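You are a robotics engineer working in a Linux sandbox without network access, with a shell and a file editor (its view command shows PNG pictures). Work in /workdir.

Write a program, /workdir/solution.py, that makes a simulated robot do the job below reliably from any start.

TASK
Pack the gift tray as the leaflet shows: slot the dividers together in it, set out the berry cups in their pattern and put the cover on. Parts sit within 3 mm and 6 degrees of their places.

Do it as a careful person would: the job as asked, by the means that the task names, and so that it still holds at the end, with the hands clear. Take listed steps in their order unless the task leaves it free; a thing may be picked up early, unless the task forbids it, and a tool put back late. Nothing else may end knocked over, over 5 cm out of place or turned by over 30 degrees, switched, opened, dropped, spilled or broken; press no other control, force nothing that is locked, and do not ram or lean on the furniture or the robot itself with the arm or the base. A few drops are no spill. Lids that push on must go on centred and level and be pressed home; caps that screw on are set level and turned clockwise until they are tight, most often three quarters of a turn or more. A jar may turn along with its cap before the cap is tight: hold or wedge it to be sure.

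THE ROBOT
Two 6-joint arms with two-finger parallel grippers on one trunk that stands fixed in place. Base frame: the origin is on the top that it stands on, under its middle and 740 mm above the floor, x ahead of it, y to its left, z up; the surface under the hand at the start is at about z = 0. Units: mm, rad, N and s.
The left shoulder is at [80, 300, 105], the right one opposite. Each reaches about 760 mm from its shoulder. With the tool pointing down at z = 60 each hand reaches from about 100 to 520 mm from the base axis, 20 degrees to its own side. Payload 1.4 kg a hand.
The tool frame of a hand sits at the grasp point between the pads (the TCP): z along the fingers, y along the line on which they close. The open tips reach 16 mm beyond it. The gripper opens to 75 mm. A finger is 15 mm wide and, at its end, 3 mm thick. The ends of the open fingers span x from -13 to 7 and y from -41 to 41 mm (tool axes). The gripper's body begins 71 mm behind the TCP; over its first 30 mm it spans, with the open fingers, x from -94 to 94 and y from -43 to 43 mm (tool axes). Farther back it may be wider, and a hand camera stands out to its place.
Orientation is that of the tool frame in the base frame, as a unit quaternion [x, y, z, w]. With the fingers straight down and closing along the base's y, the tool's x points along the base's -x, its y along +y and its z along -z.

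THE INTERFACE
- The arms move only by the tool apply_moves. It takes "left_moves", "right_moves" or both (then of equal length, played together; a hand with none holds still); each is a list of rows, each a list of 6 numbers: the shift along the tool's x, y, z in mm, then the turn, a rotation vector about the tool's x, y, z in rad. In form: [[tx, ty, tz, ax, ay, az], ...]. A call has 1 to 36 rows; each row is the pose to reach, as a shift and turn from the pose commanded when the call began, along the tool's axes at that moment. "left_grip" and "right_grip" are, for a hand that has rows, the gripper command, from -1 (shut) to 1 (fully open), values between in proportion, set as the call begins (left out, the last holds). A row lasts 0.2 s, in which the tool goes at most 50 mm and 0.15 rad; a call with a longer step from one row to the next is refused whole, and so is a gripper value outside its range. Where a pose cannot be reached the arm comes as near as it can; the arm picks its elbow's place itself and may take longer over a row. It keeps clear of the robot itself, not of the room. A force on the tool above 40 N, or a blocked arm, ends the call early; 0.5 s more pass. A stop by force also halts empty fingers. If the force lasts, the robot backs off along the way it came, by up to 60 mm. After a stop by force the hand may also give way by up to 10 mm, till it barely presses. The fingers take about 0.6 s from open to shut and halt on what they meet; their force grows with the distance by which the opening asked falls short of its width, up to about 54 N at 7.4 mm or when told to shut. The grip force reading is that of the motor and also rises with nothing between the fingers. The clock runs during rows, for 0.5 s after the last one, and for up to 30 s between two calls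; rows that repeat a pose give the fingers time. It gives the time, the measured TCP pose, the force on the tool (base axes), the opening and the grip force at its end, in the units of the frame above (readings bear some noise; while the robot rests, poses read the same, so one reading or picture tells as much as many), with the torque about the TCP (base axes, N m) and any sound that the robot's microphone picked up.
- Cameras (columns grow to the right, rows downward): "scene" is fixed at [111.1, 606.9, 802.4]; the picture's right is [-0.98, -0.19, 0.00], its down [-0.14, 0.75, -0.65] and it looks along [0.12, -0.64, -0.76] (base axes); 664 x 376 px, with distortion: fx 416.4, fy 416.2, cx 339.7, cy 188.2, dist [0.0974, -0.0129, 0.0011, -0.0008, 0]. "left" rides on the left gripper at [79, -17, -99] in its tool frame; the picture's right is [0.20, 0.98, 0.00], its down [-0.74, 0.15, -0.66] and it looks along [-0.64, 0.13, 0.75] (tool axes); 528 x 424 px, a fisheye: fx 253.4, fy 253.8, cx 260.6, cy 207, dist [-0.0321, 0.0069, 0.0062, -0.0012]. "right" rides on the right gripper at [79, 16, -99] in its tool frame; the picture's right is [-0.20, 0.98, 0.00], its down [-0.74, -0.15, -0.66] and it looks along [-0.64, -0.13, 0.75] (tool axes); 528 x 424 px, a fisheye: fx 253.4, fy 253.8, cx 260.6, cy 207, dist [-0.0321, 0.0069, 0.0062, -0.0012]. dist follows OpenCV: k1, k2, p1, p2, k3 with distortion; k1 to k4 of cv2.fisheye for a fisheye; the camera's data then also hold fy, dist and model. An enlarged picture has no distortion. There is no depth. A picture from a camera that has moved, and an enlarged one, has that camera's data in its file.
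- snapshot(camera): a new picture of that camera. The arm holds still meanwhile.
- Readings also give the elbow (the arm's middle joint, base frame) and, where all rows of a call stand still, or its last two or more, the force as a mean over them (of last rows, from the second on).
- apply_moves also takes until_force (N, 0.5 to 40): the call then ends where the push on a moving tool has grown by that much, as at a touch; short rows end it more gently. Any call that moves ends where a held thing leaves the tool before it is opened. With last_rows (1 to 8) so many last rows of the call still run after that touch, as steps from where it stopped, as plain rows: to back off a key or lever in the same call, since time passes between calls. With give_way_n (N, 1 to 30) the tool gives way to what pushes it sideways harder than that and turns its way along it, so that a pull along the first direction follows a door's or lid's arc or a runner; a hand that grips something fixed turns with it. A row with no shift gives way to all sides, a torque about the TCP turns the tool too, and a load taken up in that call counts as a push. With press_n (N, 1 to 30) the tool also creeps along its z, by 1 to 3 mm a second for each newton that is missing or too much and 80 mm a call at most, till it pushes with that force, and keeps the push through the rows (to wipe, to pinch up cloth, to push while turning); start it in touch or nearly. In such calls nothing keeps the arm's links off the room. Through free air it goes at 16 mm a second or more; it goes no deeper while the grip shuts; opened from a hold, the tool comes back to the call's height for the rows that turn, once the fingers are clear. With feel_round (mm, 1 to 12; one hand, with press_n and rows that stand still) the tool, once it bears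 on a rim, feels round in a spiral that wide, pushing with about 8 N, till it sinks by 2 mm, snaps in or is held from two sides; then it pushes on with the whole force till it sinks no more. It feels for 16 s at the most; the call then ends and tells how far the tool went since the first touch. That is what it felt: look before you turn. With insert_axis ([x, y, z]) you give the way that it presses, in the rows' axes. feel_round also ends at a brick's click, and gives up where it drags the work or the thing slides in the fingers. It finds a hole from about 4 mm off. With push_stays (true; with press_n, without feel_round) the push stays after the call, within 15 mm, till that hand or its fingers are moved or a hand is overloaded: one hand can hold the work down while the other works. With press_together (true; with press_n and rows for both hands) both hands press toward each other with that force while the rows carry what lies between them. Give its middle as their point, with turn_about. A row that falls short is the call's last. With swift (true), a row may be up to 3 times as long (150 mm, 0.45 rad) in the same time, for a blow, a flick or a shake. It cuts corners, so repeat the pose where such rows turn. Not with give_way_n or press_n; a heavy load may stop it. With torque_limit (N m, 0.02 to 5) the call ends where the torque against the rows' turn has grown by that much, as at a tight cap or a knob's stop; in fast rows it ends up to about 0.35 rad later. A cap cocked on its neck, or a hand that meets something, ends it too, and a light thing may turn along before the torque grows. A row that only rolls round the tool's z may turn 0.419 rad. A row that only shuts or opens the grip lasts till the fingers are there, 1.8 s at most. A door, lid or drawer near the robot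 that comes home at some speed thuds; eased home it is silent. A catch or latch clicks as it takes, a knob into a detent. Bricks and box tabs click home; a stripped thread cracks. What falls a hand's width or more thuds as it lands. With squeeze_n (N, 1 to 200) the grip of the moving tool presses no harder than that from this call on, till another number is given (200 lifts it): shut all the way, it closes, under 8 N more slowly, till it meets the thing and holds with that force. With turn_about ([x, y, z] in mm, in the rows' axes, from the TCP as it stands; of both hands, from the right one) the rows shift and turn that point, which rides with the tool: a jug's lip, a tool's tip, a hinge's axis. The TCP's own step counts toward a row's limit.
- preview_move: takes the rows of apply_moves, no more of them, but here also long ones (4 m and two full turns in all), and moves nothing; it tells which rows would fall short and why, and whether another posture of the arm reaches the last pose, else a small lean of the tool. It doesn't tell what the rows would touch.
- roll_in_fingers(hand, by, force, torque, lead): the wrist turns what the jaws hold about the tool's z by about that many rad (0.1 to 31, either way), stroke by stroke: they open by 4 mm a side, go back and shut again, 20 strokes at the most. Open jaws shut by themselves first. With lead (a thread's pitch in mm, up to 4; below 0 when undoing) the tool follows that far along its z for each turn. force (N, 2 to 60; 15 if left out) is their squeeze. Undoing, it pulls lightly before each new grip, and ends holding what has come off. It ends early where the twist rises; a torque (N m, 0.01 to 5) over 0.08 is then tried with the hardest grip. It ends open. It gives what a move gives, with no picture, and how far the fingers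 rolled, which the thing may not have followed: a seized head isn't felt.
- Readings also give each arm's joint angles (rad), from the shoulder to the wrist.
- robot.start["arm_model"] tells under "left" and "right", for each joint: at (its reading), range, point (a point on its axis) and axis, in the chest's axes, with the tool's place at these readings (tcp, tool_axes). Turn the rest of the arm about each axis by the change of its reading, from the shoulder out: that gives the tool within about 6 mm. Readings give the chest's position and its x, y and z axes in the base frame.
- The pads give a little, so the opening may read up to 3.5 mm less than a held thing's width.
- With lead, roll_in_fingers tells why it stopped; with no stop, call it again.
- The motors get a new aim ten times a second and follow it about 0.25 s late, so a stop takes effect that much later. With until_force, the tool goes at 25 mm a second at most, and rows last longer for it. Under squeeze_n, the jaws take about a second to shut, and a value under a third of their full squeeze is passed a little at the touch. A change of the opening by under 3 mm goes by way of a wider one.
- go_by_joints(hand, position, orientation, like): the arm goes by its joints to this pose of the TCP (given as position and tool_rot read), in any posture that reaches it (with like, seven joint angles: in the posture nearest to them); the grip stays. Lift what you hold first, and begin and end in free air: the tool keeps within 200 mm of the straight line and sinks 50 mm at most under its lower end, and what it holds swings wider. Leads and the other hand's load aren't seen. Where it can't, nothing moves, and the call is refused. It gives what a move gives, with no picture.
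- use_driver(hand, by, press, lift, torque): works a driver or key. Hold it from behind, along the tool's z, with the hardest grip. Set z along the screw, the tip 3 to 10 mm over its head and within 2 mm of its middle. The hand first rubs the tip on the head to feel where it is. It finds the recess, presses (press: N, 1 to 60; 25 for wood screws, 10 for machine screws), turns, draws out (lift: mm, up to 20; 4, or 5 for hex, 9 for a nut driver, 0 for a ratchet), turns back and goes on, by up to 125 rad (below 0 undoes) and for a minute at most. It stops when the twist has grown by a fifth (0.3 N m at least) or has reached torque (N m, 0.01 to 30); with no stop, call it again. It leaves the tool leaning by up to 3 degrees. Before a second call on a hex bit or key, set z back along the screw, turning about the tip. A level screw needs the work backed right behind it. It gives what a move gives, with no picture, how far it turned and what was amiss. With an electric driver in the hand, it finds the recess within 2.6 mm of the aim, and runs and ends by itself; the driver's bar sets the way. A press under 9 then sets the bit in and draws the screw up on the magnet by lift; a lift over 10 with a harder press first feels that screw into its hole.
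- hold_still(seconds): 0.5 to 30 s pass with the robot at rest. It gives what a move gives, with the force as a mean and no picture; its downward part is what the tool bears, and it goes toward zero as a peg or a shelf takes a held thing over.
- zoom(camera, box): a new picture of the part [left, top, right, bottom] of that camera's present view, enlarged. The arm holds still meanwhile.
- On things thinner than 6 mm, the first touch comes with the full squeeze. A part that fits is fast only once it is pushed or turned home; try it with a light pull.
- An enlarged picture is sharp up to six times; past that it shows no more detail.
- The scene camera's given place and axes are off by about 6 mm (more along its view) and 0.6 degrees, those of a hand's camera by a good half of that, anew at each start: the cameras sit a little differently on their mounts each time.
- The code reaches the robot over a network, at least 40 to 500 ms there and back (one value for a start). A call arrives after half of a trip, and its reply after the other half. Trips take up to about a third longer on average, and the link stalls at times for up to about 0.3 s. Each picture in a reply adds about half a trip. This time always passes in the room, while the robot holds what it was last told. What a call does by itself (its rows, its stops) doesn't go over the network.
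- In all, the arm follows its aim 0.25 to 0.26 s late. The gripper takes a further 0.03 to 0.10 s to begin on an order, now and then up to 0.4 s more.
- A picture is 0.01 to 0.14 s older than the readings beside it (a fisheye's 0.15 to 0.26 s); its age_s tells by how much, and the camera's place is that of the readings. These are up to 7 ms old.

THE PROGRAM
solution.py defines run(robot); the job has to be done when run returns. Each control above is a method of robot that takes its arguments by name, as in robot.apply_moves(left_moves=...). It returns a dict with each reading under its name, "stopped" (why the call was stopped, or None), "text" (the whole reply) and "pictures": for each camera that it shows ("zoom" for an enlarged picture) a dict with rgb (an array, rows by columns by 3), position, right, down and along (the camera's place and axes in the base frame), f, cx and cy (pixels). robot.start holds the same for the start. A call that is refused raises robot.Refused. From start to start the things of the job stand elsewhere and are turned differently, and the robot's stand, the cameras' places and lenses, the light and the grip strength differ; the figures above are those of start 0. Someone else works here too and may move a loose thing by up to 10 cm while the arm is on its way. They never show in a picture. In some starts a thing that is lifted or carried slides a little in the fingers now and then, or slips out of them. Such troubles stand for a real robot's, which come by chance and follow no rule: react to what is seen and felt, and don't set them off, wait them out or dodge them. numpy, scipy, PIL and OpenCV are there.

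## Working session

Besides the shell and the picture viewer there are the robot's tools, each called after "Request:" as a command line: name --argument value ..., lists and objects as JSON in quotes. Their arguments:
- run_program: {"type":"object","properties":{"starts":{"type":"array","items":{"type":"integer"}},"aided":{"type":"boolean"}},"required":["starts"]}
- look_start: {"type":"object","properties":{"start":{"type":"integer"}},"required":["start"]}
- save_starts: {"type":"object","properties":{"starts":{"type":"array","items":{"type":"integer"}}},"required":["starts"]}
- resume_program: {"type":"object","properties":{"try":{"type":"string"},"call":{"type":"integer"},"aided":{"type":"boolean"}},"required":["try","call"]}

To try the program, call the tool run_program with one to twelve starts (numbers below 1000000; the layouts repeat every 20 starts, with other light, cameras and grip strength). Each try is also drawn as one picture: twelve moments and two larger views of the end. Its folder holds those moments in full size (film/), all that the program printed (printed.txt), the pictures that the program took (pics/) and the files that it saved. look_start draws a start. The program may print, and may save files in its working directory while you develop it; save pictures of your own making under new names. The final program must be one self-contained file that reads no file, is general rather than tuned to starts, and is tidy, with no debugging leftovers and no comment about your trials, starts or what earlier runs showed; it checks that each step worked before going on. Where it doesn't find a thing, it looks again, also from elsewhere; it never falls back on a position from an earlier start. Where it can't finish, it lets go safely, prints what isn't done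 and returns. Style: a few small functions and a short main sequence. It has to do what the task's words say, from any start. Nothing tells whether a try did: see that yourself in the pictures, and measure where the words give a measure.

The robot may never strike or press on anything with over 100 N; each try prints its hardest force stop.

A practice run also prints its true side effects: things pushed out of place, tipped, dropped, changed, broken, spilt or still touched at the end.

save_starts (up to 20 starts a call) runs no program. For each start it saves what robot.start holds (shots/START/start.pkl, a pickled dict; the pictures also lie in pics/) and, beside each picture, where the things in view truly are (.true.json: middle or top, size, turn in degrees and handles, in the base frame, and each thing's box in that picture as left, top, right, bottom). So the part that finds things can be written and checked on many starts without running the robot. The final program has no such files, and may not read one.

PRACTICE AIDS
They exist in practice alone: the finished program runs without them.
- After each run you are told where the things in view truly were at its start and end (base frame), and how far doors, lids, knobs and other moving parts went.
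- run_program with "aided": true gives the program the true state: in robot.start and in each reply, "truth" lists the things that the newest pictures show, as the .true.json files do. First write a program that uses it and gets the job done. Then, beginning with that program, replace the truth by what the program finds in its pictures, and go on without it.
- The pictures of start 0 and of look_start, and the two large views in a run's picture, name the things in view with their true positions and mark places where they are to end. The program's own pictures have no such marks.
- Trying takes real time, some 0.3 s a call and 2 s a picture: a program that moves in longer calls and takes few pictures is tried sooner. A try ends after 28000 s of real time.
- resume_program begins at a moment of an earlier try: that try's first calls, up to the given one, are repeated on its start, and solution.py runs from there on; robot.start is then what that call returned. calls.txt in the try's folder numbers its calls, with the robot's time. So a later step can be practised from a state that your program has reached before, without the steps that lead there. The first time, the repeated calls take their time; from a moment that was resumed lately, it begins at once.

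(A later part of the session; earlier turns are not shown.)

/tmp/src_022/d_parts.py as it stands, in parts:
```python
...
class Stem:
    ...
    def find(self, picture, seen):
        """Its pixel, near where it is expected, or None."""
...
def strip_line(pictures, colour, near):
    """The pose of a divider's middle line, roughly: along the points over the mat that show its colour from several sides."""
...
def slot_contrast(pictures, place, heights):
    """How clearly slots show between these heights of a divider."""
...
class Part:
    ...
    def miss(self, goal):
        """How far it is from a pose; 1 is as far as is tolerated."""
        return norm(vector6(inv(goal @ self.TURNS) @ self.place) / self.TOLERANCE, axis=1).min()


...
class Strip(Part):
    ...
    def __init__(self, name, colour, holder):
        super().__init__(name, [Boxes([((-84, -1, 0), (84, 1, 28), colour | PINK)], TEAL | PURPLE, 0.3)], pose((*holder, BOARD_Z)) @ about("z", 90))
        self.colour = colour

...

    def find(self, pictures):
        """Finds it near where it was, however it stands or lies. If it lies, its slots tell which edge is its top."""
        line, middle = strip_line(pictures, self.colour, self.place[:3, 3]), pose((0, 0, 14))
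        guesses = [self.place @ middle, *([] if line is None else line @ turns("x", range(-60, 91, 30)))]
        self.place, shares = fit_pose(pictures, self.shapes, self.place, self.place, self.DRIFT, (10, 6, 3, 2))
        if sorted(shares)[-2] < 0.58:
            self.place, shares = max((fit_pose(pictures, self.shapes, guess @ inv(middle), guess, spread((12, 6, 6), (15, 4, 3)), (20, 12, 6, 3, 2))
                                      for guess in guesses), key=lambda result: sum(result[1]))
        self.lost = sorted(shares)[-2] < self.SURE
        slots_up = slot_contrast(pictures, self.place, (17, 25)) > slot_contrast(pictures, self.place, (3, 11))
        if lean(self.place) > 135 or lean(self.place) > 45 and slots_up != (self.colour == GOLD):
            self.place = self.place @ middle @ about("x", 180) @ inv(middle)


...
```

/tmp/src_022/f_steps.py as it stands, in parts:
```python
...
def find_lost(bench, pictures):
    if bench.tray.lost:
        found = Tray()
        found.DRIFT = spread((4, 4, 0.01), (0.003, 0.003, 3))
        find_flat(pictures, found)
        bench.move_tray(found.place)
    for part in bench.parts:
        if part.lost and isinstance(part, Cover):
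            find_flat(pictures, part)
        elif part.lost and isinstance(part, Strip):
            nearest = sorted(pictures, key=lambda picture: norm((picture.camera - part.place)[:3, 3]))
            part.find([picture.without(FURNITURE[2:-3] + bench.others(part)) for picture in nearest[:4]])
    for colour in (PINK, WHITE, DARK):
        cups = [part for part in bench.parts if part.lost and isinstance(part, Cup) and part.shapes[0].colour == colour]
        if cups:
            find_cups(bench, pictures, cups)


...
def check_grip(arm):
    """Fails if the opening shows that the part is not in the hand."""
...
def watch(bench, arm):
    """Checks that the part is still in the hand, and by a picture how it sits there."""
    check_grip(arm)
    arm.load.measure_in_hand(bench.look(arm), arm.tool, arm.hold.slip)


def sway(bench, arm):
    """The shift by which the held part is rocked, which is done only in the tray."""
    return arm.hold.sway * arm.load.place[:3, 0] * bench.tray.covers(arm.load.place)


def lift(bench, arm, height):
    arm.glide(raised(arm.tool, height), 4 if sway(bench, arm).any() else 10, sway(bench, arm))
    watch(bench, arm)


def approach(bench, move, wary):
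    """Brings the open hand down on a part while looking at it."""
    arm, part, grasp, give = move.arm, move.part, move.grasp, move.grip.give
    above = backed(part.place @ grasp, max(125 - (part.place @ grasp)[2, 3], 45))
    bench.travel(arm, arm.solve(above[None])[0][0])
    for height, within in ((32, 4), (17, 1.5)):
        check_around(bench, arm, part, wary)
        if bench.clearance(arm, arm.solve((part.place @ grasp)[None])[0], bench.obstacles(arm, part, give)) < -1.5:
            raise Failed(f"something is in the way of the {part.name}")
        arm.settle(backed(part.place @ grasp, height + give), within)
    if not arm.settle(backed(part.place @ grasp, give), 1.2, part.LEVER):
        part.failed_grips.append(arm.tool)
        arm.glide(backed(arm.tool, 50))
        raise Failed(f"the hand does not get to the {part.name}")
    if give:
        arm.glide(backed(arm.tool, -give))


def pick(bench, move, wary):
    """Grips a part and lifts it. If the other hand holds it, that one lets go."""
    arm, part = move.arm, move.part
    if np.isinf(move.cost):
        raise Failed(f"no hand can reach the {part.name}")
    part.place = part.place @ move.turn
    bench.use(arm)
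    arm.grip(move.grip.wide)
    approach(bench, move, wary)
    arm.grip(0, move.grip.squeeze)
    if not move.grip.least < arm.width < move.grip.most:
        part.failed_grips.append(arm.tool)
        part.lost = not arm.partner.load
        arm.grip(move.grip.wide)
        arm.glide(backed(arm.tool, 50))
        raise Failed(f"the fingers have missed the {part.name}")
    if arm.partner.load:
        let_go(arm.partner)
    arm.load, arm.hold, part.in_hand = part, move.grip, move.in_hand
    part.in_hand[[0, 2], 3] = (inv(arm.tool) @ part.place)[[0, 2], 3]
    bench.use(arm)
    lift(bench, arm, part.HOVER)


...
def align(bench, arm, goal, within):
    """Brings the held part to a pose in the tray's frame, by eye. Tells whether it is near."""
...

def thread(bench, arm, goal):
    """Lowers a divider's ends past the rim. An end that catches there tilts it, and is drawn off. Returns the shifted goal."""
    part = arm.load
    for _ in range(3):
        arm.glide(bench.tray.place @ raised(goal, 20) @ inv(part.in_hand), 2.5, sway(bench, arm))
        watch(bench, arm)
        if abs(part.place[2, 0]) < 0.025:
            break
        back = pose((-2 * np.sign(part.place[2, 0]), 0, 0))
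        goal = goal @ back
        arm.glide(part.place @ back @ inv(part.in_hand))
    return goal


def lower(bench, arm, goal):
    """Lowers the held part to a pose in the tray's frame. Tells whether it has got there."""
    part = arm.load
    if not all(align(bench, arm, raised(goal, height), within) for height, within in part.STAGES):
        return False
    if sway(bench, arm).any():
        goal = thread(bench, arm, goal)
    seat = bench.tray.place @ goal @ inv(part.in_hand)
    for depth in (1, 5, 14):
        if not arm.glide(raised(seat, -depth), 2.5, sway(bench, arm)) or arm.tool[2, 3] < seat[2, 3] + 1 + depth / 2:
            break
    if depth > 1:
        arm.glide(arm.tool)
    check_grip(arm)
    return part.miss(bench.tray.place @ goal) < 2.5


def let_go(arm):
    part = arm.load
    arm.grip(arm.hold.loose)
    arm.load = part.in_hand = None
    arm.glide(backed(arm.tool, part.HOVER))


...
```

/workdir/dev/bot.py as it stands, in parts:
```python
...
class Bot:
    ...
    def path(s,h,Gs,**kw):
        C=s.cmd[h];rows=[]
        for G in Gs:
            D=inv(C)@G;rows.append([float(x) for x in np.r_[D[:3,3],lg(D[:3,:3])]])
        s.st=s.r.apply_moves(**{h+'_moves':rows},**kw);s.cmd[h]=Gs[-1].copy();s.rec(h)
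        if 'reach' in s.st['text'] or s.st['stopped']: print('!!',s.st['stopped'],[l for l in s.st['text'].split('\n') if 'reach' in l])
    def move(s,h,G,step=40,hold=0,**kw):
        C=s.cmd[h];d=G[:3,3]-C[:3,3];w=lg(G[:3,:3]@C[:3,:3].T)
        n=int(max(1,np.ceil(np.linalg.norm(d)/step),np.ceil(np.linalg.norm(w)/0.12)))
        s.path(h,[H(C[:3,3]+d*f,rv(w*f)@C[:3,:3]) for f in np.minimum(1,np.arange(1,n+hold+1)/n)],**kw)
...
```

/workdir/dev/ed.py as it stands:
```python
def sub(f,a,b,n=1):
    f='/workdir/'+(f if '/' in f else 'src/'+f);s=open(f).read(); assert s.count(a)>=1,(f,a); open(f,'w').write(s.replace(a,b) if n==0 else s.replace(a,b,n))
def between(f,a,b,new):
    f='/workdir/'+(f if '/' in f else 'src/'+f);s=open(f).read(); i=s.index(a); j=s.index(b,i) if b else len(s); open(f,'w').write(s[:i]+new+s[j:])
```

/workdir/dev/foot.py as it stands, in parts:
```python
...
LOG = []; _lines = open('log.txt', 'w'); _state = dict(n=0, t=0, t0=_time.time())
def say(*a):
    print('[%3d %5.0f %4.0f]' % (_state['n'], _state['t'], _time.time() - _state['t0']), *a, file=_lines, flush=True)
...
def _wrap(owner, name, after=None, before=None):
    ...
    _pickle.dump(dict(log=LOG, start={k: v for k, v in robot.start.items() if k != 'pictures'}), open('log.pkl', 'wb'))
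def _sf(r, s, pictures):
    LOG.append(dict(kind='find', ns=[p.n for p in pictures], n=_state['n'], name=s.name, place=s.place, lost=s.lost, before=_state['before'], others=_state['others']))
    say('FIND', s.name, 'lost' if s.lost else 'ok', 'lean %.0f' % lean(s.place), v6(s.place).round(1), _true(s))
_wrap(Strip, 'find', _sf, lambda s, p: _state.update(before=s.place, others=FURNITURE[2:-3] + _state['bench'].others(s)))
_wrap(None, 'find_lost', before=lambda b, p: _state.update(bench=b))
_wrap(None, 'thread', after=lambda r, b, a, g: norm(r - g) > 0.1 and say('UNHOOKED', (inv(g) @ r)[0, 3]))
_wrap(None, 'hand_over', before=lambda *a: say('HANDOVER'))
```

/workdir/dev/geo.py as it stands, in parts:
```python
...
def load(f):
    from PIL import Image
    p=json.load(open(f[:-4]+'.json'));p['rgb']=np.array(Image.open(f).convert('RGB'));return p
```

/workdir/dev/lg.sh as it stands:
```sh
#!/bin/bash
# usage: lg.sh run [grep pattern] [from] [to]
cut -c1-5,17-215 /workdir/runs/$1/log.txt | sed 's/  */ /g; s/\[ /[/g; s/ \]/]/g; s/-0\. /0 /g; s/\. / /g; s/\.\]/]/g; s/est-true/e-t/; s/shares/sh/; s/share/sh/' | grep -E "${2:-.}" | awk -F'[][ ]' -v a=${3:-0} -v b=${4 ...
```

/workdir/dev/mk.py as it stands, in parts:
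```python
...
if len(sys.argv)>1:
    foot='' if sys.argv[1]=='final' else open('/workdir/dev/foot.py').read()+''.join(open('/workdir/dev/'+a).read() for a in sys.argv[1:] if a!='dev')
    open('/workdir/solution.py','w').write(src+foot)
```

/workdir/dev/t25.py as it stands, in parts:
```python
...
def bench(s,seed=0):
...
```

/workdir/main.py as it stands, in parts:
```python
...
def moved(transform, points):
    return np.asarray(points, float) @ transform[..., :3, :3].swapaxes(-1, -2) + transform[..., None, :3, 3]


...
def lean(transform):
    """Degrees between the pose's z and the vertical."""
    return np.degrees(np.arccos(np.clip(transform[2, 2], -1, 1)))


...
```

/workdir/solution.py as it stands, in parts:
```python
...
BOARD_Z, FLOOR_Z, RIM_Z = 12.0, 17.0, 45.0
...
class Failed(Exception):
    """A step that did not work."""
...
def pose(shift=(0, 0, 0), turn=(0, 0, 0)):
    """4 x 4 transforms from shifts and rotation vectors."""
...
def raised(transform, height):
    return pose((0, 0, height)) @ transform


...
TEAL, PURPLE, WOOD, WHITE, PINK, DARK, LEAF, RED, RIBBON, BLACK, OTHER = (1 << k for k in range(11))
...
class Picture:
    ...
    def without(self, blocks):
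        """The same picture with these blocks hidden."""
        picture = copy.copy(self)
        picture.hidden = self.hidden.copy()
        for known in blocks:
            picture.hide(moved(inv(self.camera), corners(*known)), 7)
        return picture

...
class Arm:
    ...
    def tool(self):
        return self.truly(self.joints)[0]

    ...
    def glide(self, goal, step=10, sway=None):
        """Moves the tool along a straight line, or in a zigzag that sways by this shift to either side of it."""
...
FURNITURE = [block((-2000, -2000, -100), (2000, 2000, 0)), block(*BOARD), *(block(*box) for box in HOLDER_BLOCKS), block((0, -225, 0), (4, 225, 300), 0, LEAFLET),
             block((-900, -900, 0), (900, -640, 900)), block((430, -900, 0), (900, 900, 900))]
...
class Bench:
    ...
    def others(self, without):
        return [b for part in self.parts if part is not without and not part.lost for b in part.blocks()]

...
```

```bash
cd /workdir/dev; cat > t42.py <<'E'
# bias of in-hand strip estimate relative to the tray, in the strip's own axes
from view import *
R={}
for run in sorted(glob.glob('/workdir/runs/0[12]*_*')):
    if int(os.path.basename(run)[:3])<17 or not os.path.exists(run+'/log.pkl'): continue
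    L=pickle.load(open(run+'/log.pkl','rb'))['log'];looks_={e['n']:e for e in L if e['kind']=='look'}
    for e in L:
        if e['kind']=='hand' and 'div' in e['name']:
            lk=looks_[e['n']]
            if 'tray' not in lk or not lk['truth']: continue
            T=inv(lk['tray'])@e['place'];tr=[t for t in lk['truth'] if t['name']=='gift tray']
            if abs(T[:2,3]).max()<35 and lean(T)<3 and tr and T[2,3]>45:
                m=moved(e['place'],[(0,0,14)])[0]-lk['tray'][:3,3]*(1,1,0)
                t=min((t for t in lk['truth'] if 'strip' in t['name']),key=lambda t:norm(np.array(t['centre'])-np.array(tr[0]['centre'])*(1,1,0)-m))
                d=(m-(np.array(t['centre'])-np.array(tr[0]['centre'])*(1,1,0)))@e['place'][:3,:3]
                if norm(d)<6: R.setdefault((lk['side'],e['name'][0]),{}).setdefault(run[-11:],[]).append(d)
for k,v in R.items():
    a=np.array([np.mean(x,0) for x in v.values()]);print(k,len(a),a.mean(0),a.std(0))
    print('   x',a[:,0].round(1));print('   y',a[:,1].round(1))
E
python t42.py; cd ..; dev/lg.sh 022_start34 '.' 107 125 | cut -c1-200
```

```text
('left', 'g') 27 [-0.56 -0.13  1.03] [0.3  0.22 1.07]
   x [-0.5 -0.5 -1.1 -0.5 -0.7 -0.7 -0.5 -0.8 -1.  -0.7 -0.5 -0.6 -0.5 -0.2 -1.3  0.1 -0.7 -0.5 -1.   0.  -0.5 -0.4 -0.2 -0.7 -0.4 -0.6 -0.3]
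   y [-0.1 -0.4 -0.5  0.1 -0.1  0.  -0.1  0.1 -0.7 -0.1 -0.2 -0.2 -0.  -0.1 -0.5  0.  -0.3 -0.4  0.3 -0.2  0.2 -0.  -0.1  0.1  0.1 -0.3 -0.2]
('left', 'w') 16 [-0.43 -0.11  0.91] [0.4  0.46 0.57]
   x [-0.5 -0.6 -0.5 -0.6 -0.5  0.  -1.1 -0.5 -0.4  0.1  0.7 -0.6 -0.6 -0.2 -0.9 -0.6]
   y [-0.6 -0.   0.   0.  -0.6  0.2  0.1  0.2 -0.  -0.1 -1.4  0.4 -0.2 -0.1  0.6 -0.1]
('right', 'w') 4 [-0.45  0.43  0.29] [0.37 0.51 0.35]
   x [-1.1 -0.4 -0.1 -0.3]
   y [ 0.2  1.2  0.5 -0.2]
('right', 'g') 11 [-0.23 -0.07  0.57] [0.42 0.31 1.05]
   x [-0.5  0.6 -0.8  0.1 -0.4 -0.4  0.5 -0.3 -0.5 -0.4 -0.4]
   y [-0.1 -0.5 -0.1  0.1  0.   0.6 -0.4  0.2 -0.2  0.1 -0.5]
[107 look l sh 0.68 0.58 jump [-0.71 0.04 -0.13 0.06 0.07 -0.08] at [-75 -217 73] tray [0.24 0.3 0.18] e-t [0.3 0.06 -0.5]
[107 inhand sh [0.97] w 1.1 [8.29 0.09 -27.71 -0.04 0.14 -0.19] place [-75.29 -225.23 45.27 0.2 0.51 -90.65] e-t [-0.24 -0.34 1.27] tilt 0 yaw 89.0
[107 PUT gold divider 2 left tilt 0
[112 look l sh 0.35 0.86 jump [-0.09 0.67 0 0.03 -0.02 0.13] at [28 9 78] tray [-0.07 -0.19 -0.01] e-t [0.24 0.3 -0.5]
[112 inhand sh [0.95] w 1.1 [8.23 0.1 -27.55 -0.05 0.09 -0.18] place [28.14 1.1 49.98 -0.09 0.07 -89.8] e-t [0.16 0.1 0.98] tilt 0 yaw 90.0
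[114 look l sh 0.35 0.85 jump [-0.23 0.24 -0.43 0.03 0.05 0.05] at [28 8 76] tray [-0.01 -0.26 -0.03] e-t [-0.07 -0.19 -0.5]
[114 inhand sh [0.95] w 1.1 [8.24 0.08 -27.5 -0.07 -0.07 -0.22] place [28.57 -0.18 48.54 -0.21 -0.12 -89.87] e-t [-0.42 -0.13 1.54] tilt 0 yaw 90.0
[116 look l sh 0.25 0.83 jump [-0.18 -0.31 0.57 -0.01 -0.03 -0.07] at [31 6 71] tray [0.41 0.63 0.18] e-t [-0.01 -0.26 0.5]
[116 inhand sh [0.97] w 1.1 [8.45 0.08 -27.44 -0.07 -0.39 -0.24] place [31.22 -2.87 44.17 -0.1 -1.79 -90.02] e-t [-0.04 1.42 1.16] tilt 2 yaw 90.0
[120 NOT HOME 3.9
[122 look l sh 0.35 0.89 jump [-0.48 0.11 -0.7 0.03 0.11 -0.01] at [32 4 78] tray [0.28 0.05 0.02] e-t [-0.59 0.63 -0.5]
[122 inhand sh [0.98] w 1.1 [11.18 0.15 -26.91 0.04 -6.58 0.07] place [33.4 -7.5 50.77 -3.3 -7.74 -89.91] e-t [-0.29 -0.79 0.65] tilt 10 yaw 89.0
```

```bash
cd /workdir/dev; grep -h -A12 '"divider strip"' ../shots/0/pics/*scene.true.json | tr -d ' \n' | cut -c1-300; echo; cat ed.py; cat > /tmp/e1.py <<'E'
import sys; sys.path.insert(0,'/workdir/dev')
from ed import *
sub('d_parts.py','''    def find(self, pictures):
        """Finds it near where it was, however it stands or lies. If it lies, its slots tell which edge is its top."""
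        line, middle = strip_line(pictures, self.colour, self.place[:3, 3]), pose((0, 0, 14))''','''    def find(self, whole, known):
        """Finds it near where it was, beside the known blocks, however it stands or lies. If it lies, its slots tell which edge is its top."""
        pictures = [picture.without(known) for picture in whole]
        line, middle = strip_line(pictures, self.colour, self.place[:3, 3]), pose((0, 0, 14))''')
sub('d_parts.py','slot_contrast(pictures, self.place, (17, 25)) > slot_contrast(pictures, self.place, (3, 11))','slot_contrast(whole, self.place, (17, 25)) > slot_contrast(whole, self.place, (3, 11))')
sub('d_parts.py','((-84, -1, 0), (84, 1, 28), colour | PINK)','((-84.5, -1, 0), (84.5, 1, 28), colour | PINK)')
sub('f_steps.py','part.find([picture.without(FURNITURE[2:-3] + bench.others(part)) for picture in nearest[:4]])','part.find(nearest[:4], FURNITURE[2:-3] + bench.others(part))')
between('f_steps.py','def lift(bench','def approach(','''def lift(bench, arm, height):
    """Lifts the held part. If the tray hangs on it, both are set down again."""
    start, rocking, inside = arm.tool, sway(bench, arm), arm.load.place[2, 3] < RIM_Z - 5
    arm.glide(raised(start, height), 4 if rocking.any() else 10, rocking)
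    watch(bench, arm)
    if rocking.any() and inside and bench.tray.lost:
        arm.glide(raised(start, -10), 4, rocking)
        arm.load.lost = True
        let_go(arm)
        raise Failed("the tray comes along")


''')
between('f_steps.py','def thread(bench','def let_go(','''def thread(bench, arm, goal):
    """Lowers a divider's ends past the rim. Tells whether they are in. If an end catches, it starts anew, a little away from that end."""
    part = arm.load
    for _ in range(4):
        arm.glide(bench.tray.place @ raised(goal, 26) @ inv(part.in_hand), 2.5)
        arm.glide(bench.tray.place @ raised(goal, 19) @ inv(part.in_hand), 2, sway(bench, arm))
        watch(bench, arm)
        if part.place[2, 3] < goal[2, 3] + 22.5 and abs(part.place[2, 0]) < 0.025:
            return True
        goal = goal @ pose((-0.6 * np.sign(part.place[2, 0]), 0, 0))
        if not align(bench, arm, raised(goal, part.STAGES[-1][0]), part.STAGES[-1][1]):
            break
    return False


def lower(bench, arm, goal):
    """Lowers the held part to a pose in the tray's frame. Tells whether it has got there."""
    part = arm.load
    if not all(align(bench, arm, raised(goal, height), within) for height, within in part.STAGES):
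        return False
    if sway(bench, arm).any() and not thread(bench, arm, goal):
        return False
    seat = bench.tray.place @ goal @ inv(part.in_hand)
    for depth in (1, 5, 14):
        if not arm.glide(raised(seat, -depth), 2.5, sway(bench, arm)) or arm.tool[2, 3] < seat[2, 3] + 1 + depth / 2:
            break
    if depth > 1:
        arm.glide(arm.tool)
    check_grip(arm)
    return part.miss(bench.tray.place @ goal) < 2.5


''')
sub('f_steps.py','''    if np.isinf(move.cost):
        raise Failed''','''    if np.isinf(move.cost):
        part.lost = not arm.partner.load
        raise Failed''')
E
python /tmp/e1.py
python - <<'E'
s=open('/workdir/dev/foot.py').read()
s=s.replace("def _sf(r, s, pictures):","def _sf(r, s, pictures, known):").replace("lambda s, p: _state.update(before=s.place","lambda s, p, k: _state.update(before=s.place")
s=s.replace("""_wrap(None, 'thread', after=lambda r, b, a, g: norm(r - g) > 0.1 and say('UNHOOKED', (inv(g) @ r)[0, 3]))""","""_wrap(None, 'thread', after=lambda r, b, a, g: say('THREAD', r, 'looks', sum(e['kind'] == 'look' and e['n'] > _state['th'] for e in LOG)), before=lambda *a: _state.update(th=_state['n']))""")
open('/workdir/dev/foot.py','w').write(s)
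E
python mk.py dev; rm -rf /tmp/src_023; cp -r ../src /tmp/src_023; python -c "import ast;ast.parse(open('/workdir/solution.py').read())"
```

```text
{"time_s":0.0,"things":[{"name":"dividerstrip","centre":[215.0,235.0,26.0],"size":[168.0,2.0,28.0],"yaw":-90.0,"tilt":0,"foot_top_z":[12.0,40.0],"box":[308,276,326,341]},{"name":"dividerstrip","centre":[260.0,235.0,26.0],"size":[168.0,2.0,28.0],"yaw":-90.0,"tilt":0,"foot_top_z":[12.0,40.0],"box":[28

def sub(f,a,b,n=1):
    f='/workdir/'+(f if '/' in f else 'src/'+f);s=open(f).read(); assert s.count(a)>=1,(f,a); open(f,'w').write(s.replace(a,b) if n==0 else s.replace(a,b,n))
def between(f,a,b,new):
    f='/workdir/'+(f if '/' in f else 'src/'+f);s=open(f).read(); i=s.index(a); j=s.index(b,i) if b else len(s); open(f,'w').write(s[:i]+new+s[j:])
```

Request:
run_program --starts '[40,42,44,48,51,52,54,55,56,58]' --aided true

```text
start 40: the program ran to its end; ended at 755 s after 430 calls; force stops 1, the hardest at 40 N; side effects: none; picture: runs/023_start40/film.png
truly, at the start (base frame, mm): divider strip middle [215.0, 235.0, 26.0], turned -90.0 degrees; divider strip middle [260.0, 235.0, 26.0], turned -90.0 degrees; divider strip middle [430.0, -20.0, 26.0], turned -90.0 degrees; divider strip middle [475.0, -20.0, 26.0], turned -90.0 degrees; berry cup middle [355.0, -273.0, 37.0], turned -34.0 degrees; berry cup middle [420.0, -167.0, 37.0], turned -131.0 degrees; berry cup middle [156.0, -227.0, 25.0], turned -162.0 degrees; berry cup middle [201.0, -410.0, 25.0], turned -115.0 degrees; berry cup middle [491.0, -286.0, 37.0], turned -167.0 degrees; berry cup middle [138.0, -69.0, 25.0], turned -30.0 degrees; berry cup middle [310.0, -185.0, 37.0], turned 172.0 degrees; berry cup middle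 [377.0, -408.0, 25.0], turned -124.0 degrees; berry cup middle [430.0, -262.0, 37.0], turned 99.0 degrees; gift cover middle [400.0, 235.0, 56.0], turned -90.0 degrees; gift tray parts board middle [340.0, -20.0, 12.0], turned -90.0 degrees; gift tray middle [290.0, -20.0, 29.0], turned -90.0 degrees
truly, at the end (base frame, mm): divider strip middle [262.0, -20.0, 31.0], turned -90.0 degrees; divider strip middle [319.0, -20.0, 31.0], turned -90.0 degrees; divider strip middle [291.0, 9.0, 31.0], turned -180.0 degrees; divider strip middle [291.0, -48.0, 31.0], turned -180.0 degrees; berry cup middle [348.0, 36.0, 42.0], turned 10.0 degrees; berry cup middle [235.0, -22.0, 42.0], turned -10.0 degrees; berry cup middle [233.0, -77.0, 42.0], turned 153.0 degrees; berry cup middle [292.0, -77.0, 42.0], turned 111.0 degrees; berry cup middle [290.0, -20.0, 42.0], turned -107.0 degrees; berry cup middle [290.0, 36.0, 42.0], turned 165.0 degrees; berry cup middle [235.0, 37.0, 42.0], turned -173.0 degrees; berry cup middle [348.0, -20.0, 42.0], turned 12.0 degrees; berry cup middle [347.0, -77.0, 42.0], turned 144.0 degrees; gift cover middle [292.0, -20.0, 61.0], turned -90.0 degrees

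start 42: the program ran to its end; ended at 1091 s after 517 calls; force stops 0; side effects: none; picture: runs/023_start42/film.png
truly, at the start (base frame, mm): divider strip middle [215.0, 335.0, 26.0], turned -90.0 degrees; divider strip middle [260.0, 335.0, 26.0], turned -90.0 degrees; divider strip middle [430.0, 80.0, 26.0], turned -90.0 degrees; divider strip middle [475.0, 80.0, 26.0], turned -90.0 degrees; berry cup middle [308.0, -169.0, 37.0], turned -108.0 degrees; berry cup middle [422.0, -228.0, 37.0], turned 22.0 degrees; berry cup middle [130.0, 9.0, 25.0], turned -17.0 degrees; berry cup middle [258.0, -249.0, 37.0], turned -17.0 degrees; berry cup middle [129.0, 220.0, 19.0], turned -97.0 degrees; berry cup middle [416.0, -312.0, 25.0], turned 126.0 degrees; berry cup middle [134.0, -117.0, 25.0], turned -71.0 degrees; berry cup middle [460.0, -67.0, 37.0], turned -77.0 degrees; berry cup middle [215.0, -135.0, 37.0], turned -23.0 degrees; gift cover middle [400.0, 432.0, 56.0], turned 96.0 degrees; gift tray parts board middle [340.0, 80.0, 12.0], turned -90.0 degrees; gift tray middle [290.0, 80.0, 29.0], turned -90.0 degrees
truly, at the end (base frame, mm): divider strip middle [261.0, 76.0, 31.0], turned 90.0 degrees; divider strip middle [289.0, 106.0, 31.0], turned 0.0 degrees; divider strip middle [289.0, 49.0, 31.0], turned 0.0 degrees; berry cup middle [234.0, 21.0, 42.0], turned -93.0 degrees; berry cup middle [289.0, 135.0, 42.0], turned 53.0 degrees; berry cup middle [346.0, 135.0, 42.0], turned -90.0 degrees; berry cup middle [346.0, 79.0, 42.0], turned 28.0 degrees; berry cup middle [289.0, 77.0, 42.0], turned -166.0 degrees; berry cup middle [234.0, 77.0, 42.0], turned -6.0 degrees; berry cup middle [233.0, 132.0, 42.0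], turned -87.0 degrees; berry cup middle [290.0, 22.0, 42.0], turned -61.0 degrees; berry cup middle [347.0, 20.0, 42.0], turned -5.0 degrees; gift cover middle [291.0, 77.0, 61.0], turned 0.0 degrees; gift tray middle [290.0, 77.0, 29.0], turned -90.0 degrees; gift tray parts board middle [340.0, 80.0, 12.0], turned -90.0 degrees

start 44: the program ran to its end; ended at 794 s after 479 calls; force stops 0; side effects: none; picture: runs/023_start44/film.png
truly, at the start (base frame, mm): divider strip middle [215.0, 435.0, 26.0], turned -90.0 degrees; divider strip middle [260.0, 435.0, 26.0], turned -90.0 degrees; divider strip middle [430.0, 180.0, 26.0], turned -90.0 degrees; divider strip middle [475.0, 180.0, 26.0], turned -90.0 degrees; berry cup middle [463.0, -35.0, 37.0], turned -119.0 degrees; berry cup middle [145.0, 32.0, 25.0], turned -150.0 degrees; berry cup middle [135.0, 184.0, 25.0], turned -40.0 degrees; berry cup middle [286.0, -112.0, 37.0], turned -73.0 degrees; berry cup middle [142.0, -54.0, 25.0], turned -32.0 degrees; berry cup middle [217.0, -234.0, 21.0], turned 166.0 degrees; berry cup middle [314.0, -252.0, 19.0], turned -5.0 degrees; berry cup middle [382.0, -213.0, 25.0], turned -25.0 degrees; berry cup middle [214.0, -79.0, 37.0], turned 150.0 degrees; gift cover middle [400.0, 435.0, 56.0], turned -90.0 degrees; gift tray parts board middle [340.0, 180.0, 12.0], turned -90.0 degrees; gift tray middle [290.0, 180.0, 29.0], turned -90.0 degrees
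truly, at the end (base frame, mm): divider strip middle [263.0, 179.0, 31.0], turned 90.0 degrees; divider strip middle [319.0, 179.0, 31.0], turned 90.0 degrees; divider strip middle [291.0, 207.0, 31.0], turned 180.0 degrees; divider strip middle [291.0, 151.0, 31.0], turned 180.0 degrees; berry cup middle [348.0, 123.0, 42.0], turned -104.0 degrees; berry cup middle [294.0, 236.0, 42.0], turned 123.0 degrees; berry cup middle [349.0, 236.0, 42.0], turned -69.0 degrees; berry cup middle [347.0, 179.0, 42.0], turned -59.0 degrees; berry cup middle [291.0, 179.0, 42.0], turned -47.0 degrees; berry cup middle [292.0, 123.0, 42.0], turned -19.0 degrees; berry cup middle [233.0, 122.0, 42.0], turned 112.0 degrees; berry cup middle [235.0, 180.0, 42.0], turned 21.0 degrees; berry cup middle [234.0, 237.0, 42.0], turned 165.0 degrees; gift cover middle [292.0, 178.0, 61.0], turned -90.0 degrees; gift tray middle [291.0, 179.0, 29.0], turned -90.0 degrees; gift tray parts board middle [340.0, 180.0, 12.0], turned -90.0 degrees

start 48: the program ran to its end; ended at 662 s after 421 calls; force stops 0; side effects: none; picture: runs/023_start48/film.png
truly, at the start (base frame, mm): divider strip middle [165.0, 385.0, 26.0], turned -90.0 degrees; divider strip middle [210.0, 385.0, 26.0], turned -90.0 degrees; divider strip middle [380.0, 130.0, 26.0], turned -90.0 degrees; divider strip middle [425.0, 130.0, 26.0], turned -90.0 degrees; berry cup middle [344.0, -303.0, 19.0], turned -144.0 degrees; berry cup middle [74.0, -142.0, 25.0], turned -16.0 degrees; berry cup middle [513.0, -131.0, 19.0], turned -91.0 degrees; berry cup middle [347.0, -153.0, 37.0], turned 18.0 degrees; berry cup middle [88.0, 68.0, 25.0], turned 35.0 degrees; berry cup middle [136.0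, -288.0, 19.0], turned 6.0 degrees; berry cup middle [210.0, -287.0, 25.0], turned -160.0 degrees; berry cup middle [369.0, -8.0, 37.0], turned 140.0 degrees; berry cup middle [419.0, -214.0, 37.0], turned 20.0 degrees; gift cover middle [327.0, 477.0, 56.0], turned -179.0 degrees; gift tray leaflet middle [573.0, 160.0, 133.0], turned -91.0 degrees; gift tray parts board middle [290.0, 130.0, 12.0], turned -90.0 degrees
truly, at the end (base frame, mm): divider strip middle [269.0, 131.0, 31.0], turned 90.0 degrees; divider strip middle [212.0, 130.0, 31.0], turned -90.0 degrees; divider strip middle [240.0, 159.0, 31.0], turned 0.0 degrees; divider strip middle [240.0, 102.0, 31.0], turned -180.0 degrees; berry cup middle [344.0, -303.0, 19.0], turned -144.0 degrees; berry cup middle [240.0, 188.0, 42.0], turned 44.0 degrees; berry cup middle [513.0, -131.0, 19.0], turned -91.0 degrees; berry cup middle [185.0, 130.0, 42.0], turned 22.0 degrees; berry cup middle [242.0, 129.0, 42.0], turned 22.0 degrees; berry cup middle [136.0, -288.0, 19.0], turned 6.0 degrees; berry cup middle [210.0, -287.0, 25.0], turned -160.0 degrees; berry cup middle [298.0, 129.0, 42.0], turned 152.0 degrees; berry cup middle [419.0, -214.0, 37.0], turned 20.0 degrees; gift cover middle [327.0, 477.0, 56.0], turned -179.0 degrees; gift tray middle [240.0, 130.0, 29.0], turned -90.0 degrees; gift tray parts board middle [290.0, 130.0, 12.0], turned -90.0 degrees
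Not done: berry cups, cover (the white cup is not in its place).

start 51: the program ran to its end; ended at 977 s after 509 calls; force stops 0; side effects: none; picture: runs/023_start51/film.png
truly, at the start (base frame, mm): divider strip middle [215.0, 435.0, 26.0], turned -90.0 degrees; divider strip middle [260.0, 435.0, 26.0], turned -90.0 degrees; divider strip middle [430.0, 180.0, 26.0], turned -90.0 degrees; divider strip middle [475.0, 180.0, 26.0], turned -90.0 degrees; berry cup middle [113.0, 18.0, 19.0], turned 94.0 degrees; berry cup middle [469.0, 4.0, 37.0], turned 40.0 degrees; berry cup middle [237.0, 43.0, 37.0], turned 73.0 degrees; berry cup middle [316.0, -109.0, 37.0], turned -84.0 degrees; berry cup middle [131.0, -142.0, 25.0], turned -83.0 degrees; berry cup middle [472.0, -95.0, 37.0], turned 137.0 degrees; berry cup middle [412.0, -181.0, 37.0], turned -55.0 degrees; berry cup middle [326.0, -2.0, 37.0], turned -95.0 degrees; berry cup middle [326.0, -229.0, 25.0], turned -113.0 degrees; gift cover middle [380.0, 469.0, 56.0], turned -85.0 degrees; gift tray parts board middle [340.0, 180.0, 12.0], turned -90.0 degrees; gift tray middle [290.0, 180.0, 29.0], turned -90.0 degrees
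truly, at the end (base frame, mm): divider strip middle [319.0, 181.0, 31.0], turned 90.0 degrees; divider strip middle [262.0, 181.0, 31.0], turned 90.0 degrees; divider strip middle [291.0, 210.0, 31.0], turned 0.0 degrees; divider strip middle [291.0, 153.0, 31.0], turned 180.0 degrees; berry cup middle [233.0, 238.0, 42.0], turned -115.0 degrees; berry cup middle [232.0, 181.0, 42.0], turned 25.0 degrees; berry cup middle [347.0, 237.0, 42.0], turned 178.0 degrees; berry cup middle [348.0, 181.0, 42.0], turned -158.0 degrees; berry cup middle [290.0, 183.0, 42.0], turned -53.0 degrees; berry cup middle [291.0, 124.0, 42.0], turned 152.0 degrees; berry cup middle [347.0, 124.0, 42.0], turned -26.0 degrees; berry cup middle [291.0, 238.0, 42.0], turned -94.0 degrees; berry cup middle [233.0, 124.0, 42.0], turned -162.0 degrees; gift cover middle [291.0, 181.0, 61.0], turned -90.0 degrees; gift tray middle [290.0, 181.0, 29.0], turned -90.0 degrees; gift tray parts board middle [340.0, 180.0, 12.0], turned -90.0 degrees

start 52: the program ran to its end; ended at 575 s after 285 calls; force stops 0; side effects: none; picture: runs/023_start52/film.png
truly, at the start (base frame, mm): divider strip middle [215.0, 335.0, 26.0], turned -90.0 degrees; divider strip middle [260.0, 335.0, 26.0], turned -90.0 degrees; divider strip middle [430.0, 80.0, 26.0], turned -90.0 degrees; divider strip middle [475.0, 80.0, 26.0], turned -90.0 degrees; berry cup middle [462.0, -253.0, 37.0], turned -111.0 degrees; berry cup middle [317.0, -336.0, 25.0], turned -51.0 degrees; berry cup middle [153.0, -250.0, 25.0], turned -29.0 degrees; berry cup middle [152.0, -141.0, 25.0], turned -43.0 degrees; berry cup middle [123.0, 225.0, 19.0], turned 86.0 degrees; berry cup middle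 [147.0, -64.0, 25.0], turned 119.0 degrees; berry cup middle [431.0, -108.0, 37.0], turned 68.0 degrees; berry cup middle [143.0, 76.0, 25.0], turned 33.0 degrees; berry cup middle [442.0, -320.0, 25.0], turned -179.0 degrees; gift cover middle [400.0, 335.0, 56.0], turned -90.0 degrees; gift tray parts board middle [340.0, 80.0, 12.0], turned -90.0 degrees; gift tray middle [290.0, 80.0, 29.0], turned -90.0 degrees
truly, at the end (base frame, mm): divider strip middle [261.0, 81.0, 31.0], turned 90.0 degrees; divider strip middle [318.0, 81.0, 31.0], turned 90.0 degrees; divider strip middle [290.0, 109.0, 31.0], turned 0.0 degrees; divider strip middle [289.0, 52.0, 31.0], turned 0.0 degrees; berry cup middle [462.0, -253.0, 37.0], turned -111.0 degrees; berry cup middle [317.0, -336.0, 25.0], turned -51.0 degrees; berry cup middle [153.0, -250.0, 25.0], turned -29.0 degrees; berry cup middle [152.0, -141.0, 25.0], turned -43.0 degrees; berry cup middle [123.0, 225.0, 19.0], turned 86.0 degrees; berry cup middle [147.0, -64.0, 25.0], turned 119.0 degrees; berry cup middle [431.0, -108.0, 37.0], turned 68.0 degrees; berry cup middle [143.0, 76.0, 25.0], turned 33.0 degrees; berry cup middle [442.0, -320.0, 25.0], turned -179.0 degrees; gift cover middle [400.0, 335.0, 56.0], turned -90.0 degrees; truffle middle [300.0, 788.0, 8.0], turned 126.0 degrees; gift tray middle [289.0, 81.0, 29.0], turned -90.0 degrees
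Not done: berry cups, cover (the dark cup is not in its place).

start 54: the program ran to its end; ended at 345 s after 133 calls; force stops 0; side effects: none; picture: runs/023_start54/film.png
truly, at the start (base frame, mm): divider strip middle [215.0, 435.0, 26.0], turned -90.0 degrees; divider strip middle [260.0, 435.0, 26.0], turned -90.0 degrees; divider strip middle [430.0, 180.0, 26.0], turned -90.0 degrees; divider strip middle [475.0, 180.0, 26.0], turned -90.0 degrees; berry cup middle [307.0, -96.0, 37.0], turned 28.0 degrees; berry cup middle [307.0, 32.0, 37.0], turned -59.0 degrees; berry cup middle [127.0, -137.0, 25.0], turned 2.0 degrees; berry cup middle [323.0, 326.0, 37.0], turned -137.0 degrees; berry cup middle [361.0, -212.0, 25.0], turned 135.0 degrees; berry cup middle [455.0, -57.0, 37.0], turned 42.0 degrees; berry cup middle [431.0, -220.0, 21.0], turned 11.0 degrees; gift cover middle [435.0, 533.0, 54.0], turned 162.0 degrees; gift tray parts board middle [340.0, 180.0, 12.0], turned -90.0 degrees; gift tray middle [290.0, 180.0, 29.0], turned -90.0 degrees; gift tray leaflet middle [615.0, 180.0, 133.0], turned -90.0 degrees
truly, at the end (base frame, mm): divider strip middle [215.0, 435.0, 26.0], turned -90.0 degrees; divider strip middle [260.0, 435.0, 26.0], turned -90.0 degrees; divider strip middle [430.0, 180.0, 26.0], turned -90.0 degrees; divider strip middle [475.0, 180.0, 26.0], turned -90.0 degrees; berry cup middle [307.0, -96.0, 37.0], turned 28.0 degrees; berry cup middle [307.0, 32.0, 37.0], turned -59.0 degrees; berry cup middle [127.0, -137.0, 25.0], turned 2.0 degrees; berry cup middle [323.0, 326.0, 37.0], turned -137.0 degrees; berry cup middle [361.0, -212.0, 25.0], turned 135.0 degrees; berry cup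 middle [455.0, -57.0, 37.0], turned 42.0 degrees; berry cup middle [431.0, -220.0, 21.0], turned 11.0 degrees; gift cover middle [435.0, 533.0, 54.0], turned 162.0 degrees; gift tray middle [290.0, 180.0, 29.0], turned -90.0 degrees; gift tray parts board middle [340.0, 180.0, 12.0], turned -90.0 degrees
Not done: gold dividers, white dividers, berry cups, cover (the white cup was not found).

start 55: the program ran to its end; ended at 1087 s after 683 calls; force stops 0; side effects: none; picture: runs/023_start55/film.png
truly, at the start (base frame, mm): divider strip middle [215.0, 435.0, 26.0], turned -90.0 degrees; divider strip middle [260.0, 435.0, 26.0], turned -90.0 degrees; divider strip middle [430.0, 180.0, 26.0], turned -90.0 degrees; divider strip middle [475.0, 180.0, 26.0], turned -90.0 degrees; berry cup middle [240.0, -107.0, 37.0], turned -153.0 degrees; berry cup middle [152.0, 10.0, 25.0], turned -131.0 degrees; berry cup middle [116.0, -64.0, 19.0], turned -76.0 degrees; berry cup middle [143.0, 142.0, 25.0], turned 26.0 degrees; berry cup middle [455.0, -84.0, 37.0], turned 86.0 degrees; berry cup middle [307.0, -110.0, 37.0], turned 165.0 degrees; berry cup middle [311.0, 33.0, 37.0], turned -37.0 degrees; berry cup middle [475.0, 50.0, 37.0], turned -55.0 degrees; berry cup middle [417.0, -15.0, 37.0], turned 94.0 degrees; gift cover middle [397.0, 534.0, 56.0], turned -105.0 degrees; gift tray parts board middle [340.0, 180.0, 12.0], turned -90.0 degrees; gift tray middle [290.0, 180.0, 29.0], turned -90.0 degrees
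truly, at the end (base frame, mm): divider strip middle [319.0, 180.0, 31.0], turned 90.0 degrees; divider strip middle [262.0, 180.0, 31.0], turned 90.0 degrees; divider strip middle [291.0, 209.0, 31.0], turned 0.0 degrees; divider strip middle [291.0, 152.0, 31.0], turned -180.0 degrees; berry cup middle [234.0, 238.0, 42.0], turned -122.0 degrees; berry cup middle [348.0, 182.0, 42.0], turned -4.0 degrees; berry cup middle [235.0, 124.0, 42.0], turned -119.0 degrees; berry cup middle [290.0, 238.0, 42.0], turned -4.0 degrees; berry cup middle [291.0, 181.0, 42.0], turned 117.0 degrees; berry cup middle [292.0, 123.0, 42.0], turned -166.0 degrees; berry cup middle [349.0, 238.0, 42.0], turned -133.0 degrees; berry cup middle [233.0, 179.0, 42.0], turned 141.0 degrees; berry cup middle [349.0, 125.0, 42.0], turned 95.0 degrees; gift cover middle [292.0, 180.0, 61.0], turned 180.0 degrees; gift tray middle [291.0, 180.0, 29.0], turned -90.0 degrees; gift tray parts board middle [340.0, 180.0, 12.0], turned -90.0 degrees

start 56: the program ran to its end; ended at 790 s after 438 calls; force stops 0; side effects: none; picture: runs/023_start56/film.png
truly, at the start (base frame, mm): divider strip middle [215.0, 335.0, 26.0], turned -90.0 degrees; divider strip middle [260.0, 335.0, 26.0], turned -90.0 degrees; divider strip middle [430.0, 80.0, 26.0], turned -90.0 degrees; divider strip middle [475.0, 80.0, 26.0], turned -90.0 degrees; berry cup middle [133.0, -22.0, 25.0], turned -29.0 degrees; berry cup middle [448.0, -120.0, 37.0], turned -147.0 degrees; berry cup middle [278.0, -61.0, 37.0], turned 82.0 degrees; berry cup middle [397.0, -198.0, 37.0], turned -80.0 degrees; berry cup middle [155.0, -148.0, 25.0], turned -14.0 degrees; berry cup middle [345.0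, -115.0, 37.0], turned -169.0 degrees; berry cup middle [434.0, -348.0, 19.0], turned -177.0 degrees; berry cup middle [151.0, 169.0, 25.0], turned -78.0 degrees; berry cup middle [499.0, -213.0, 37.0], turned -32.0 degrees; gift cover middle [388.0, 386.0, 56.0], turned 178.0 degrees; gift tray parts board middle [340.0, 80.0, 12.0], turned -90.0 degrees; gift tray middle [290.0, 80.0, 29.0], turned -90.0 degrees
truly, at the end (base frame, mm): divider strip middle [261.0, 80.0, 31.0], turned 90.0 degrees; divider strip middle [318.0, 79.0, 31.0], turned 90.0 degrees; divider strip middle [289.0, 108.0, 31.0], turned 0.0 degrees; divider strip middle [290.0, 51.0, 31.0], turned 0.0 degrees; berry cup middle [346.0, 135.0, 42.0], turned -179.0 degrees; berry cup middle [289.0, 23.0, 42.0], turned -132.0 degrees; berry cup middle [232.0, 135.0, 42.0], turned -61.0 degrees; berry cup middle [232.0, 78.0, 42.0], turned -51.0 degrees; berry cup middle [289.0, 79.0, 42.0], turned 16.0 degrees; berry cup middle [348.0, 78.0, 42.0], turned -180.0 degrees; berry cup middle [232.0, 22.0, 42.0], turned -130.0 degrees; berry cup middle [289.0, 136.0, 42.0], turned 147.0 degrees; berry cup middle [346.0, 22.0, 42.0], turned -2.0 degrees; gift cover middle [290.0, 79.0, 61.0], turned 90.0 degrees; gift tray middle [289.0, 79.0, 29.0], turned -90.0 degrees; gift tray parts board middle [340.0, 80.0, 12.0], turned -90.0 degrees

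start 58: the program ran to its end; ended at 828 s after 503 calls; force stops 0; side effects: none; picture: runs/023_start58/film.png
truly, at the start (base frame, mm): divider strip middle [215.0, 435.0, 26.0], turned -90.0 degrees; divider strip middle [260.0, 435.0, 26.0], turned -90.0 degrees; divider strip middle [430.0, 180.0, 26.0], turned -90.0 degrees; divider strip middle [475.0, 180.0, 26.0], turned -90.0 degrees; berry cup middle [247.0, -223.0, 25.0], turned -170.0 degrees; berry cup middle [153.0, -88.0, 25.0], turned -38.0 degrees; berry cup middle [115.0, -182.0, 19.0], turned 101.0 degrees; berry cup middle [451.0, -29.0, 37.0], turned 134.0 degrees; berry cup middle [411.0, -113.0, 37.0], turned 172.0 degrees; berry cup middle [420.0, 42.0, 37.0], turned 33.0 degrees; berry cup middle [375.0, -243.0, 19.0], turned 39.0 degrees; berry cup middle [478.0, -161.0, 37.0], turned 161.0 degrees; berry cup middle [324.0, 3.0, 37.0], turned 60.0 degrees; gift cover middle [379.0, 526.0, 56.0], turned 92.0 degrees; gift tray parts board middle [340.0, 180.0, 12.0], turned -90.0 degrees; gift tray middle [290.0, 180.0, 29.0], turned -90.0 degrees
truly, at the end (base frame, mm): divider strip middle [319.0, 181.0, 31.0], turned 90.0 degrees; divider strip middle [262.0, 180.0, 31.0], turned 90.0 degrees; divider strip middle [290.0, 209.0, 31.0], turned -180.0 degrees; divider strip middle [290.0, 152.0, 31.0], turned -180.0 degrees; berry cup middle [247.0, -223.0, 25.0], turned -170.0 degrees; berry cup middle [290.0, 239.0, 42.0], turned -173.0 degrees; berry cup middle [115.0, -182.0, 19.0], turned 101.0 degrees; berry cup middle [232.0, 181.0, 42.0], turned -45.0 degrees; berry cup middle [290.0, 180.0, 42.0], turned -38.0 degrees; berry cup middle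 [346.0, 180.0, 42.0], turned 19.0 degrees; berry cup middle [375.0, -243.0, 19.0], turned 39.0 degrees; berry cup middle [290.0, 122.0, 42.0], turned -139.0 degrees; berry cup middle [347.0, 237.0, 42.0], turned 60.0 degrees; gift cover middle [379.0, 526.0, 56.0], turned 92.0 degrees; gift tray middle [290.0, 180.0, 29.0], turned -90.0 degrees; gift tray parts board middle [340.0, 180.0, 12.0], turned -90.0 degrees
Not done: berry cups, cover (the pink cup is not in its place).
```

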